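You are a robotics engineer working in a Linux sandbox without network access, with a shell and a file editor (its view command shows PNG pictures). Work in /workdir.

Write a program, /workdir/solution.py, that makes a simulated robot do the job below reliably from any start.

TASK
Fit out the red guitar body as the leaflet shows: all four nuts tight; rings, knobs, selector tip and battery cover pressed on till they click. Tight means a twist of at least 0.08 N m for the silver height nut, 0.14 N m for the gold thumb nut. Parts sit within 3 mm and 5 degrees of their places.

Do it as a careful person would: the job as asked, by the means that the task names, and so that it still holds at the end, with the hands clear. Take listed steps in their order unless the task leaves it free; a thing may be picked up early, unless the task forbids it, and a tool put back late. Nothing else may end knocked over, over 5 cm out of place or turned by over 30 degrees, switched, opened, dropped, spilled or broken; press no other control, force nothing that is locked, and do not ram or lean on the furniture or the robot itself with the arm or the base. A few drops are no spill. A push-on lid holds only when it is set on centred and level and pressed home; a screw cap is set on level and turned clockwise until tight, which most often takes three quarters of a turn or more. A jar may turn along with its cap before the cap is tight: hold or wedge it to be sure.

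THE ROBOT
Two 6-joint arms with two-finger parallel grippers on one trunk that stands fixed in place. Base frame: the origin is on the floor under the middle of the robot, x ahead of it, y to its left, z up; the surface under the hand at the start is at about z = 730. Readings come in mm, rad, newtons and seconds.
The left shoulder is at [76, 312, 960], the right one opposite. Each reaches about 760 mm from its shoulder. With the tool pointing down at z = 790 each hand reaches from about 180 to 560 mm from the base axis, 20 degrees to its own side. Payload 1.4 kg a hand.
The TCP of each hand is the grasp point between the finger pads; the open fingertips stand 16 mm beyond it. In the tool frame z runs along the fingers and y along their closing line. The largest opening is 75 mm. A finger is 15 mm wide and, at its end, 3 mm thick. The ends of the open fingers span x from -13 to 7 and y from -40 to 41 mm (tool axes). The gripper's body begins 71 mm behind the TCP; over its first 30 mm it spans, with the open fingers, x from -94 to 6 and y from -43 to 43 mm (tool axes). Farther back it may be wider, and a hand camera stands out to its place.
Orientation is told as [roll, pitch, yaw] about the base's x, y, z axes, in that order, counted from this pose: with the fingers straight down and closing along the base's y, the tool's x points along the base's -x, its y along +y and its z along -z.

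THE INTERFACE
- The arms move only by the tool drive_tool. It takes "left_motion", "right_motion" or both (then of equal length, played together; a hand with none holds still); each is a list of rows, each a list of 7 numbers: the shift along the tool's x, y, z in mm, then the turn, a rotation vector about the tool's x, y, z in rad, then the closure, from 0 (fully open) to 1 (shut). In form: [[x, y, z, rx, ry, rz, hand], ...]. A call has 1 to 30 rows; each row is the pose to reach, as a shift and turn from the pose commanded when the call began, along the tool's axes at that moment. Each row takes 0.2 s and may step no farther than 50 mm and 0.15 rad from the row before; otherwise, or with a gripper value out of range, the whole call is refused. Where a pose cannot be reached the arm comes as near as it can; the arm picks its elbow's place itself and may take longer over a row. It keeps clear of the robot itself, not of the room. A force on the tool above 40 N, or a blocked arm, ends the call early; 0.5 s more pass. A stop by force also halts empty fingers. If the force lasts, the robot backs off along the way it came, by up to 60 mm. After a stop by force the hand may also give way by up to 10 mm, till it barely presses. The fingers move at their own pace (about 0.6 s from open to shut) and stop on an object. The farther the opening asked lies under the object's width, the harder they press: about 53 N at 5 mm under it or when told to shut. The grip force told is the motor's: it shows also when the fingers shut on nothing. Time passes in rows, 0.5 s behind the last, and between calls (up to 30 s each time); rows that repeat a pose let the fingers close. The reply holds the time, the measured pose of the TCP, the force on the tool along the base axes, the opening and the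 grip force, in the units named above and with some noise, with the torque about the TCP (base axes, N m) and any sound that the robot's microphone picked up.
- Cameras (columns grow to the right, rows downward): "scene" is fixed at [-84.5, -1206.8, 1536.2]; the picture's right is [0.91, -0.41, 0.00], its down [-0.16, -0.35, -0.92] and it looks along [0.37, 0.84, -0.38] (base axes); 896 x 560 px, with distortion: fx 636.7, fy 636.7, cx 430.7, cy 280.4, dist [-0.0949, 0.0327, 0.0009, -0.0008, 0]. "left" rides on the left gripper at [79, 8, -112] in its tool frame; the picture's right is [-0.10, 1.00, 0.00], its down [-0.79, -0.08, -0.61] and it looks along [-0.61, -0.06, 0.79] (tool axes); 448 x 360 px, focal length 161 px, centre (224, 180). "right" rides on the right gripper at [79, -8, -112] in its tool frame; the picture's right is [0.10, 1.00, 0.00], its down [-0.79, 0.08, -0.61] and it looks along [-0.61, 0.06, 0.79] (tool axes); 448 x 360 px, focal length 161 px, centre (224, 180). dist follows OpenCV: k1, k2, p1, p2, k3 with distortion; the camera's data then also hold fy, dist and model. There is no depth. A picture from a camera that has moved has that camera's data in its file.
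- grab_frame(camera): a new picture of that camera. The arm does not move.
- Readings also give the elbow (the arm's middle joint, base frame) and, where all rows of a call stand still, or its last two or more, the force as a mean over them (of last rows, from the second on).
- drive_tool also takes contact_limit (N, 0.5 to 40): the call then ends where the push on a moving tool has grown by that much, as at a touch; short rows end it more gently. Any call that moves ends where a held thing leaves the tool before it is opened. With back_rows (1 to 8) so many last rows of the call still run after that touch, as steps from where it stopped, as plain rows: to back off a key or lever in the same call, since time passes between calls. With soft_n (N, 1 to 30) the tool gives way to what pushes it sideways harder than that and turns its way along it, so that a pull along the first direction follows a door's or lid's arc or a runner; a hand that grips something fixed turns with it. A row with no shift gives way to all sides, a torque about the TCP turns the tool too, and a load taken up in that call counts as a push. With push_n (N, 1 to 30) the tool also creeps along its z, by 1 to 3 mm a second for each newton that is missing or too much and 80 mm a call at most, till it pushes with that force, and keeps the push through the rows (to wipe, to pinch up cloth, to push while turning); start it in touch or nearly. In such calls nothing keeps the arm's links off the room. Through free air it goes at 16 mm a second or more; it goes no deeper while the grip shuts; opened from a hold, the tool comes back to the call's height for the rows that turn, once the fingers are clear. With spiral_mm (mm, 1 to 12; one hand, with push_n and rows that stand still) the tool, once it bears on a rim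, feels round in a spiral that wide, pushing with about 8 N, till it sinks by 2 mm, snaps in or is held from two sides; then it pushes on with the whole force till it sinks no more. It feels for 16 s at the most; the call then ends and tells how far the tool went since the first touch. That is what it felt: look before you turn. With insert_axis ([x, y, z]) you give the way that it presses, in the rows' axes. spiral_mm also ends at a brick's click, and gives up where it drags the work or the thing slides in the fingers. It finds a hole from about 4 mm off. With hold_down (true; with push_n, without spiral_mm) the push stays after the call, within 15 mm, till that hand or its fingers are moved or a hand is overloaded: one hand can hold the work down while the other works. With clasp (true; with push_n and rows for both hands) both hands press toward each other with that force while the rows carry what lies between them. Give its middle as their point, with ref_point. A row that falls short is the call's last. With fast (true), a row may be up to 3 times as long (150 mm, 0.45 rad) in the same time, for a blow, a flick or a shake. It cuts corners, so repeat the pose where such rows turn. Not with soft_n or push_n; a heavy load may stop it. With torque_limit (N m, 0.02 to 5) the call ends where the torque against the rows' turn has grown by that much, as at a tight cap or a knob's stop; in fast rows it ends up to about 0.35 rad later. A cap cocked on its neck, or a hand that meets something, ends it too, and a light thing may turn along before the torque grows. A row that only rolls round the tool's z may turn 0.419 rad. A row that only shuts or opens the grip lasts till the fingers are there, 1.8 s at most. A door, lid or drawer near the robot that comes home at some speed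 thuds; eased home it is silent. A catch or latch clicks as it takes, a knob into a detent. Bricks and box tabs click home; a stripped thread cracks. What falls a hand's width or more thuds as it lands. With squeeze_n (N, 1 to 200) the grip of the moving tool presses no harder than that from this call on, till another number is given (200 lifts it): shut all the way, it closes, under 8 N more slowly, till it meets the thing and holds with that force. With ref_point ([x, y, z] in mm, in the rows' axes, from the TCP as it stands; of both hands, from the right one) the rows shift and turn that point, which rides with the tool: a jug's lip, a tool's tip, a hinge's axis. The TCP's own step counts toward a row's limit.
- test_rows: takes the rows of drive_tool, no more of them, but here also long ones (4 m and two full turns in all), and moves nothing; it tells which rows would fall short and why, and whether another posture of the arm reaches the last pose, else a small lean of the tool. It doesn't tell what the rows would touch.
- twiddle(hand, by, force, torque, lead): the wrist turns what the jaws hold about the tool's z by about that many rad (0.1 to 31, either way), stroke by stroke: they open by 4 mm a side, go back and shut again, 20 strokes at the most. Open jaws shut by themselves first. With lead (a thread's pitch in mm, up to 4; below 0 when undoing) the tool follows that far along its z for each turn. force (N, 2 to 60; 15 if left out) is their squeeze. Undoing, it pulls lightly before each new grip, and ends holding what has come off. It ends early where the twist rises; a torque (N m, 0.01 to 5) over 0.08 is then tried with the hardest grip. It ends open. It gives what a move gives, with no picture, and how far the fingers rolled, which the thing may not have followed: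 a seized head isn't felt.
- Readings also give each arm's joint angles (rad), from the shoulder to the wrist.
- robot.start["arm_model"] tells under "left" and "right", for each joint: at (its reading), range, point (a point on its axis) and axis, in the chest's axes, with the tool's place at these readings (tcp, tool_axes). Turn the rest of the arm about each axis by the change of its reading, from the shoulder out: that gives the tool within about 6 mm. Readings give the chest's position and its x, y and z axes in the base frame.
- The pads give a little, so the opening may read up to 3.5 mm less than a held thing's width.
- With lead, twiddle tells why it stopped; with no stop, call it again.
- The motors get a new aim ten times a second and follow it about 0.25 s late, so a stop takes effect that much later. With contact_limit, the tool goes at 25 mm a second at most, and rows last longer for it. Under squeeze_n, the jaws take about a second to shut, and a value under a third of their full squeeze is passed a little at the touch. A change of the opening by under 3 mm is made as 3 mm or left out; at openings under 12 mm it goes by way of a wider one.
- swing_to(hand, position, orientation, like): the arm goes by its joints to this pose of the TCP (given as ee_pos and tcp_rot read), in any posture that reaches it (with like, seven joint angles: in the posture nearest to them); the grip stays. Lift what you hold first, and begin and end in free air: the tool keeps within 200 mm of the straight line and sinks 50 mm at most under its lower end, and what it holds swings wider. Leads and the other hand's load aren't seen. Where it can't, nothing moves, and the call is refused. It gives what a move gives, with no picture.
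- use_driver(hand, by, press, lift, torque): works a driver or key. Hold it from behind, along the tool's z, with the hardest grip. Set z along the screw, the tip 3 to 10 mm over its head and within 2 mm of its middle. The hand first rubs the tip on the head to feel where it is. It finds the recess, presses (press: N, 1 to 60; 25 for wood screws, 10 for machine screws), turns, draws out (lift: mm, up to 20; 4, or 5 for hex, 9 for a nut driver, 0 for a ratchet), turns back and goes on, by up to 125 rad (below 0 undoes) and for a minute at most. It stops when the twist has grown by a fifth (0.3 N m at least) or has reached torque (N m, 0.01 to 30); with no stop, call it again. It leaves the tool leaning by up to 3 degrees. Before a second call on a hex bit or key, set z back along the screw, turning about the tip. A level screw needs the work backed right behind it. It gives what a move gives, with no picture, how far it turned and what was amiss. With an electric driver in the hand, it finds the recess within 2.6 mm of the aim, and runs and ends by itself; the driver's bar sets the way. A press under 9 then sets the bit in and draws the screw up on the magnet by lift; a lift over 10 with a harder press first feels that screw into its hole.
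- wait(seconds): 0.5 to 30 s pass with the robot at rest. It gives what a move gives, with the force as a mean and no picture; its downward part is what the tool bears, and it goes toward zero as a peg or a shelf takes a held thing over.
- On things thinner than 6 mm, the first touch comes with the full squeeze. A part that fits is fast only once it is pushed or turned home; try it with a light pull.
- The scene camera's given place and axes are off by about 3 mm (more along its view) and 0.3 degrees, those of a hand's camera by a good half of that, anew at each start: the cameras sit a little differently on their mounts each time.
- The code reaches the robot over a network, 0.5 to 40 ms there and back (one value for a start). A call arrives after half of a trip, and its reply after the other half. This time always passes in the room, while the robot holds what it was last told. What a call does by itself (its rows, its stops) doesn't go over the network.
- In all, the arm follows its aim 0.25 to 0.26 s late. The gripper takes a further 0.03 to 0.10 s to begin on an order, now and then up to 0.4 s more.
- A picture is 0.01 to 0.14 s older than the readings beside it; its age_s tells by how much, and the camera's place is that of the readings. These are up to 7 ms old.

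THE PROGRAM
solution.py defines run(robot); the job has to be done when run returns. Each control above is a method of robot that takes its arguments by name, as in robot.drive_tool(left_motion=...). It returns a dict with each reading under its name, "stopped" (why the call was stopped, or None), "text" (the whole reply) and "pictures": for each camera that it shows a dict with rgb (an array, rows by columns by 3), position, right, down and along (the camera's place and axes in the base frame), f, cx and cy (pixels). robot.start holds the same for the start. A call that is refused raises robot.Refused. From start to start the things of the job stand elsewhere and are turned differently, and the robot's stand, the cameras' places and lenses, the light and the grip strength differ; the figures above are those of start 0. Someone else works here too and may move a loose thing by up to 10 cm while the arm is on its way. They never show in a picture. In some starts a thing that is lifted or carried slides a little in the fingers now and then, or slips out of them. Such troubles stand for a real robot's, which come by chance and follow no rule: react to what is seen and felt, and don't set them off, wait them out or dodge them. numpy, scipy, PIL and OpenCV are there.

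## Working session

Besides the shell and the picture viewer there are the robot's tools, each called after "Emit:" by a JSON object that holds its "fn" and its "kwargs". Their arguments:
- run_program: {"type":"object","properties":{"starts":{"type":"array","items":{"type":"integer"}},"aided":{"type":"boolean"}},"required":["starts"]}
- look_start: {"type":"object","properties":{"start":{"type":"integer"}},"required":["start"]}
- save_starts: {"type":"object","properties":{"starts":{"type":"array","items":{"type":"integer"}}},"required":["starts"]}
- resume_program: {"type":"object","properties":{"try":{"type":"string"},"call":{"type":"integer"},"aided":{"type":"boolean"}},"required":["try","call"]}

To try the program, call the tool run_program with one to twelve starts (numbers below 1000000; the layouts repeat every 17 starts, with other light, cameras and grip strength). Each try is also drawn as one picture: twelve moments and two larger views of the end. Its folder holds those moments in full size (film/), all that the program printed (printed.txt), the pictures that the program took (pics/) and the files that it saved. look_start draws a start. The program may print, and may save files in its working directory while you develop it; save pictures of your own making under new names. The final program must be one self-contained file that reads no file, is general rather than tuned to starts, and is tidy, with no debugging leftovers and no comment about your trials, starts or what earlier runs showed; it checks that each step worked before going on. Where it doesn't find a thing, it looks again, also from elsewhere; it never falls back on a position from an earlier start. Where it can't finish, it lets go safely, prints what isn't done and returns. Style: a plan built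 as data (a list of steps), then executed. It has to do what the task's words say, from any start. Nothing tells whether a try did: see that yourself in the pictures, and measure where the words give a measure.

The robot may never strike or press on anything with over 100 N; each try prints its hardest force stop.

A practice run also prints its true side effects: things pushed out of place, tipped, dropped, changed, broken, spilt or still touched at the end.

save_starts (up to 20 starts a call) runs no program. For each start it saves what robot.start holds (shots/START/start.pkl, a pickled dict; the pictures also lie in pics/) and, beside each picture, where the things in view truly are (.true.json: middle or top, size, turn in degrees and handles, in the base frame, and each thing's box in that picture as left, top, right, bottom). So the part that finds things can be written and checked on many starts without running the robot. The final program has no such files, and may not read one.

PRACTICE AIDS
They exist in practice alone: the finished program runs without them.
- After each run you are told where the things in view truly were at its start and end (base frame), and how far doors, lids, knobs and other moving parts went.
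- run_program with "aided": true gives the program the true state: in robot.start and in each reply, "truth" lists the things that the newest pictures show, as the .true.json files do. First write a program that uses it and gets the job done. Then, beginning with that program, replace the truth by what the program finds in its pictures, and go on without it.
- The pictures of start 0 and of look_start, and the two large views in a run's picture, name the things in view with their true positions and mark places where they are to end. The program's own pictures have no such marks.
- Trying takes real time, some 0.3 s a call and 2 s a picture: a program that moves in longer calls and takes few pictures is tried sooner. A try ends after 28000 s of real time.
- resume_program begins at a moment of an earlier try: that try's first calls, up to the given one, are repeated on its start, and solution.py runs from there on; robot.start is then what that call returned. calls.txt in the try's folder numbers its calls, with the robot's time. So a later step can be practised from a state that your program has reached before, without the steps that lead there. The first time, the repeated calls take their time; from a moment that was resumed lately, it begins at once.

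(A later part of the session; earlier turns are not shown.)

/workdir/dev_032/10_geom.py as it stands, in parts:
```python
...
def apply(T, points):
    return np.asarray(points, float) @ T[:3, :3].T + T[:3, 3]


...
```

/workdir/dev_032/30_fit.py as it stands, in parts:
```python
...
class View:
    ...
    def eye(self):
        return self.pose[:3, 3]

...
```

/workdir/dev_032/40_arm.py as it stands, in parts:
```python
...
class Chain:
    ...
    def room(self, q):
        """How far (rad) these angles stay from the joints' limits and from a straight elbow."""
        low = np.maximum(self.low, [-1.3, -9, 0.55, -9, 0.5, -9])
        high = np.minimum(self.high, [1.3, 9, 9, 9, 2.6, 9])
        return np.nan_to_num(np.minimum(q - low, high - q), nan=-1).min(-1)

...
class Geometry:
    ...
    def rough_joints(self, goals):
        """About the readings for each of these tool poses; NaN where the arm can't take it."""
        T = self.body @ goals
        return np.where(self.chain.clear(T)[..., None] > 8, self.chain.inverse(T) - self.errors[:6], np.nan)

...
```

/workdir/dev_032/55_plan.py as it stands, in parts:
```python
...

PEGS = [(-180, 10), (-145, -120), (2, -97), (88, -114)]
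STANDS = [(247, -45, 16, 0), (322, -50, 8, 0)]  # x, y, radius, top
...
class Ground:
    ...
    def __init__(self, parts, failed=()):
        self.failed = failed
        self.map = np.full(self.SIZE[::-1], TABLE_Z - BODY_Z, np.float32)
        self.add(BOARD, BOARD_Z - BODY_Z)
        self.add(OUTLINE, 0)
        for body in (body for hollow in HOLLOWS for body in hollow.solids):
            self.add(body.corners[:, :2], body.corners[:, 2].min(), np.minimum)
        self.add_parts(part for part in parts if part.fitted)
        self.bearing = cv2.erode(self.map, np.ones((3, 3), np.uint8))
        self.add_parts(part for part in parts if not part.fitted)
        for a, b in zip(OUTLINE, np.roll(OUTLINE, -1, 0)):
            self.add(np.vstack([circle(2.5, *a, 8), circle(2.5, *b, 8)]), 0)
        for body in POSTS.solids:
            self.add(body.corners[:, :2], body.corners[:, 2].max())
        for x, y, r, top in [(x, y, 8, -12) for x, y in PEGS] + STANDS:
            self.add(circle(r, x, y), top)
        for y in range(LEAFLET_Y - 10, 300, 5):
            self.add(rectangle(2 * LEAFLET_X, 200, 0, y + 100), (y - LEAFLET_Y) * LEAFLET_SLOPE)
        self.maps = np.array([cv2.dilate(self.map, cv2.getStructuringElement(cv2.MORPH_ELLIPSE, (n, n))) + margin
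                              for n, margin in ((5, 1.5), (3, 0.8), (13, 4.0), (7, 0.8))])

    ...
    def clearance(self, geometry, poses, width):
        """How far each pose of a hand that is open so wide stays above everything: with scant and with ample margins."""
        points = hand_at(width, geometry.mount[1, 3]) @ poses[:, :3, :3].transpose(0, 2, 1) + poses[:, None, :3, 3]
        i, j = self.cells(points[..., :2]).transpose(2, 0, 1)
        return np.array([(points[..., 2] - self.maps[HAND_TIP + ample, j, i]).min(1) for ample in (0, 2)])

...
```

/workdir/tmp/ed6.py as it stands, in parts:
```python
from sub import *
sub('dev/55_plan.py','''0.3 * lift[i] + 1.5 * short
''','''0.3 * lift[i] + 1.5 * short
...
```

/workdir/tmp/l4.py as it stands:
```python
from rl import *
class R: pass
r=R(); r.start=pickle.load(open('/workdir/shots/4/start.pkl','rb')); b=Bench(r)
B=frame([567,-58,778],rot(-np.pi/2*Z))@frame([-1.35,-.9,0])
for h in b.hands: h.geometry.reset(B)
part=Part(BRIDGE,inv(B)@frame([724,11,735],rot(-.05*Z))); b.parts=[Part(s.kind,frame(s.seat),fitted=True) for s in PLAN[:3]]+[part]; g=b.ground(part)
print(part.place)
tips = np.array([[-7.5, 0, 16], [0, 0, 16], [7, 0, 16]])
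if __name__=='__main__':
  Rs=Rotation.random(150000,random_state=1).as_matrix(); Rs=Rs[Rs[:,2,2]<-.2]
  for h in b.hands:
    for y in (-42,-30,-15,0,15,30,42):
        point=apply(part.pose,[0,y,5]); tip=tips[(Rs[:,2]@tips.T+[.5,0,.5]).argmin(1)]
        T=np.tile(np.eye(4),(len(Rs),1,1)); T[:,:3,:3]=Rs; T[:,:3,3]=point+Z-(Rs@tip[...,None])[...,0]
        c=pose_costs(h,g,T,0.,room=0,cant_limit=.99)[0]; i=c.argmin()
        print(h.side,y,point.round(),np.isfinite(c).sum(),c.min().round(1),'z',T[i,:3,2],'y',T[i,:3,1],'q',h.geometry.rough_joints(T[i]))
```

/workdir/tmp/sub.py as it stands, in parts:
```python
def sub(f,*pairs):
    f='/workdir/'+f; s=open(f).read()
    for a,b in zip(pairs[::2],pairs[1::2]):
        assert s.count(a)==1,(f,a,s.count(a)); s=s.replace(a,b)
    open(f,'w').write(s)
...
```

View /workdir/tmp/a.png

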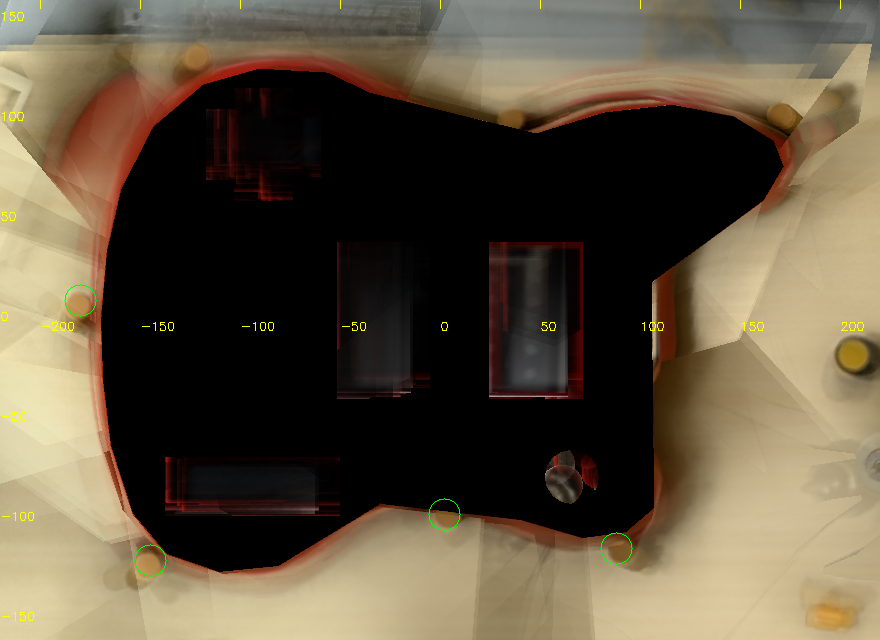

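```bash
cd /workdir && cat > tmp/k2.py <<'EOF'
from sub import *
sub('dev/55_plan.py','PEGS = [(-180, 10), (-145, -120), (2, -97), (88, -114)]','PEGS = [(-180, 9), (-145, -121), (3, -98), (89, -115), (171, 102), (35, 100), (-122, 131)]')
sub('dev/55_plan.py','(x, y, 8, -12) for x, y in PEGS','(x, y, 7.5, -13) for x, y in PEGS')
EOF
./r.sh tmp/k2.py; cat > tmp/l4i.py <<'EOF'
from l4 import *
Rs=Rotation.random(300000,random_state=1).as_matrix(); Rs=Rs[Rs[:,2,2]<-.15]
for W in (0,75):
 tips=np.array([[x,s*(W/2+2),16] for x in (-7.5,7) for s in (-1,1)])
 for h in b.hands:
    for y in (-42,-25,0,25,42,52):
        point=apply(part.pose,[0,y,5 if abs(y)<50 else 1]); tip=tips[(Rs[:,2]@tips.T).argmin(1)]
        T=np.tile(np.eye(4),(len(Rs),1,1)); T[:,:3,:3]=Rs; T[:,:3,3]=point+Z-(Rs@tip[...,None])[...,0]
        T=T[h.chain.room(h.geometry.rough_joints(T))>.02]
        if not len(T): print(W,h.side,y,'unreachable'); continue
        c=g.clearance(h.geometry,T,W); i=(c[0]+.3*np.minimum(c[1],0)).argmax()
        print(W,h.side,point.round(),len(T),(c[0]>0).sum(),(c[1]>0).sum(),'best',c[:,i],'z',T[i,:3,2],'y',T[i,:3,1],'q',h.geometry.rough_joints(T[i]))
EOF
./r.sh tmp/l4i.py
```

```text
[-67.65 157.9  -43.  ]
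0 left [-26. 156. -38.] 3378 0 0 best [-26.06 -30.98] z [ 0.68  0.55 -0.48] y [0.04 0.62 0.78] q [ 0.43  1.55  0.57 -0.    1.17 -1.33]
0 left [-43. 157. -38.] 4453 0 0 best [-22.59 -26.99] z [ 0.63  0.54 -0.56] y [0.23 0.55 0.8 ] q [ 0.42  1.51  0.61  0.09  1.21 -1.56]
0 left [-68. 158. -38.] 5921 0 0 best [-20.29 -24.62] z [ 0.59  0.52 -0.61] y [0.25 0.6  0.76] q [ 0.39  1.49  0.58  0.21  1.21 -1.57]
0 left [-93. 159. -38.] 7223 0 0 best [-15.21 -19.89] z [ 0.48  0.58 -0.66] y [0.19 0.66 0.72] q [ 0.39  1.46  0.62  0.23  1.34 -1.49]
0 left [-110.  160.  -38.] 7952 0 0 best [ -8.01 -17.03] z [ 0.79  0.39 -0.47] y [0.06 0.72 0.7 ] q [ 0.23  1.52  0.58  0.17  0.82 -1.42]
0 left [-120.  160.  -42.] 8323 0 0 best [ -6.38 -15.97] z [ 0.77  0.44 -0.46] y [-0.08  0.78  0.62] q [ 0.22  1.48  0.67  0.07  0.86 -1.23]
0 right [-26. 156. -38.] 7231 0 0 best [-13.44 -19.65] z [-0.46  0.57 -0.68] y [ 0.23 -0.66 -0.72] q [ 0.41  1.47  0.59  0.28  1.37 -1.53]
0 right [-43. 157. -38.] 6172 0 0 best [-17.46 -20.73] z [-0.46  0.6  -0.65] y [ 0.4  -0.51 -0.76] q [ 0.41  1.48  0.62  0.19  1.39 -1.74]
0 right [-68. 158. -38.] 4364 0 0 best [-24.43 -27.88] z [-0.25  0.77 -0.59] y [-0.2   0.55  0.81] q [0.38 1.52 0.6  0.07 1.62 1.59]
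0 right [-93. 159. -38.] 2426 0 0 best [-34.18 -36.68] z [-0.15  0.86 -0.49] y [-0.23  0.46  0.86] q [ 0.46  1.55  0.62 -0.06  1.82  1.56]
0 right [-110.  160.  -38.] 986 0 0 best [-39.51 -43.39] z [-0.11  0.89 -0.43] y [-0.13  0.42  0.9 ] q [ 0.5   1.61  0.57 -0.13  1.91  1.66]
0 right [-120.  160.  -42.] 38 0 0 best [-57.34 -59.84] z [-0.18  0.93 -0.3 ] y [-0.18  0.27  0.95] q [ 0.5   1.68  0.57 -0.36  1.87  1.55]
75 left [-26. 156. -38.] 2661 0 0 best [-26.83 -29.78] z [ 0.63  0.64 -0.45] y [0.36 0.28 0.89] q [ 0.45  1.54  0.58 -0.06  1.28 -1.78]
75 left [-43. 157. -38.] 3600 0 0 best [-24.98 -27.48] z [ 0.53  0.68 -0.5 ] y [0.34 0.37 0.87] q [ 0.45  1.52  0.58  0.01  1.39 -1.72]
75 left [-68. 158. -38.] 4920 0 0 best [-23.43 -27.53] z [-0.02  0.83 -0.55] y [ 0.13 -0.54 -0.83] q [0.44 1.5  0.57 0.13 1.95 1.96]
75 left [-93. 159. -38.] 6106 0 0 best [-17.66 -27.17] z [ 0.68  0.55 -0.48] y [0.04 0.62 0.78] q [ 0.31  1.48  0.59  0.08  1.06 -1.4 ]
75 left [-110.  160.  -38.] 6795 0 0 best [ -9.53 -19.49] z [ 0.89  0.41 -0.21] y [-0.07  0.58  0.81] q [ 0.18  1.59  0.59 -0.24  0.64 -1.28]
75 left [-120.  160.  -42.] 7131 1 0 best [  0.89 -22.21] z [ 0.47  0.74 -0.49] y [-0.39 -0.33 -0.86] q [0.22 1.51 0.58 0.02 1.27 1.24]
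75 right [-26. 156. -38.] 6103 0 0 best [-19.61 -24.45] z [-0.2   0.76 -0.61] y [0.04 0.63 0.78] q [0.34 1.47 0.59 0.17 1.63 1.82]
75 right [-43. 157. -38.] 5062 0 0 best [-22.33 -24.83] z [-0.46  0.69 -0.56] y [ 0.34 -0.44 -0.83] q [ 0.43  1.48  0.6   0.09  1.44 -1.7 ]
75 right [-68. 158. -38.] 3515 0 0 best [-25.74 -28.8 ] z [-0.16  0.85 -0.51] y [0.07 0.52 0.85] q [ 0.43  1.5   0.62 -0.01  1.77  1.86]
75 right [-93. 159. -38.] 1864 0 0 best [-29.71 -32.22] z [-0.23  0.89 -0.4 ] y [0.02 0.42 0.91] q [ 0.46  1.55  0.63 -0.19  1.76  1.78]
75 right [-110.  160.  -38.] 784 0 0 best [-32.67 -35.17] z [-0.21  0.92 -0.33] y [0.01 0.34 0.94] q [ 0.49  1.61  0.57 -0.26  1.83  1.75]
75 right [-120.  160.  -42.] 122 0 0 best [-42.92 -47.1 ] z [-0.17  0.95 -0.25] y [-0.14  0.23  0.96] q [ 0.51  1.64  0.57 -0.37  1.9   1.56]
```

```bash
cd /workdir && ls && ls dev && wc -l dev/* && tail -5 tmp/net5.txt && ps aux | grep python | head && ls -la data | tail -30
```

```text
b.sh
bak
build.py
data
dev
dev_028
dev_030
dev_031
dev_031pre
dev_032
dev_ctx6
exp
label.py
label2.py
label3.py
label4.py
label5.py
lib.py
net.py
off.py
pack.py
pics
r.sh
rl.py
runs
shots
solution.py
start0
tmp
tools.py
truthlist.py
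vl.py
10_geom.py
20_shapes.py
25_kinds.py
30_fit.py
40_arm.py
45_hand.py
50_body.py
55_plan.py
60_see.py
70_act.py
80_job.py
95_weights.py
base0.py
base1.py
kin0.py
   243 dev/10_geom.py
   163 dev/20_shapes.py
   214 dev/25_kinds.py
   148 dev/30_fit.py
   194 dev/40_arm.py
   301 dev/45_hand.py
    73 dev/50_body.py
   250 dev/55_plan.py
   224 dev/60_see.py
   612 dev/70_act.py
    81 dev/80_job.py
   832 dev/95_weights.py
    28 dev/base0.py
    73 dev/base1.py
    25 dev/kin0.py
  3461 total
30000 3908s loss 0.2164 up 0.159 
35000 4355s loss 0.2064 up 0.111 
40000 4812s loss 0.2024 up 0.148 
45000 5233s loss 0.1905 up 0.132 
50000 5658s loss 0.1876 up 0.124 
agent    15572  0.0  0.0   4320  2640 ?        S    06:44   0:00 grep python
-rw-r--r--  1 agent agent  28921767 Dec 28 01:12 set_028_start95.pkl
-rw-r--r--  1 agent agent  39412432 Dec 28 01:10 set_028_start97.pkl
-rw-r--r--  1 agent agent  18512709 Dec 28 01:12 set_028_start99.pkl
-rw-r--r--  1 agent agent   6043892 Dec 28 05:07 set_030_start119.pkl
-rw-r--r--  1 agent agent   6631959 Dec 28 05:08 set_030_start120.pkl
-rw-r--r--  1 agent agent   8516854 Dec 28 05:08 set_030_start121.pkl
-rw-r--r--  1 agent agent   6167510 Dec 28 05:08 set_030_start122.pkl
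-rw-r--r--  1 agent agent   5809626 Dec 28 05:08 set_030_start124.pkl
-rw-r--r--  1 agent agent   6087689 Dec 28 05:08 set_030_start125.pkl
-rw-r--r--  1 agent agent   9205186 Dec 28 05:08 set_030_start126.pkl
-rw-r--r--  1 agent agent   7859265 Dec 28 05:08 set_030_start127.pkl
-rw-r--r--  1 agent agent   7395944 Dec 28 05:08 set_030_start128.pkl
-rw-r--r--  1 agent agent   7681376 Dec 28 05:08 set_030_start129.pkl
-rw-r--r--  1 agent agent   7287282 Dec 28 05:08 set_030_start130.pkl
-rw-r--r--  1 agent agent   5916649 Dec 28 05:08 set_030_start131.pkl
-rw-r--r--  1 agent agent   6947994 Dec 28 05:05 set_031_start137.pkl
-rw-r--r--  1 agent agent   7457055 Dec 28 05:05 set_031_start138.pkl
-rw-r--r--  1 agent agent   8820752 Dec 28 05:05 set_031_start139.pkl
-rw-r--r--  1 agent agent  10916169 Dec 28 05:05 set_031_start140.pkl
-rw-r--r--  1 agent agent   9437405 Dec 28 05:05 set_031_start143.pkl
-rw-r--r--  1 agent agent  10404303 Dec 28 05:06 set_031_start144.pkl
-rw-r--r--  1 agent agent   8567728 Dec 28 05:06 set_031_start145.pkl
-rw-r--r--  1 agent agent   6678140 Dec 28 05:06 set_031_start146.pkl
-rw-r--r--  1 agent agent   9435307 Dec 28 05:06 set_031_start149.pkl
-rw-r--r--  1 agent agent   7549638 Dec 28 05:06 set_031_start150.pkl
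-rw-r--r--  1 agent agent   7087159 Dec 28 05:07 set_031_start151.pkl
-rw-r--r--  1 agent agent   6762890 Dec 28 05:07 set_031_start152.pkl
-rw-r--r--  1 agent agent    100429 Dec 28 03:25 w3.py
-rw-r--r--  1 agent agent    100166 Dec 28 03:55 w34.py
-rw-r--r--  1 agent agent     99946 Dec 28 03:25 w4.py
```

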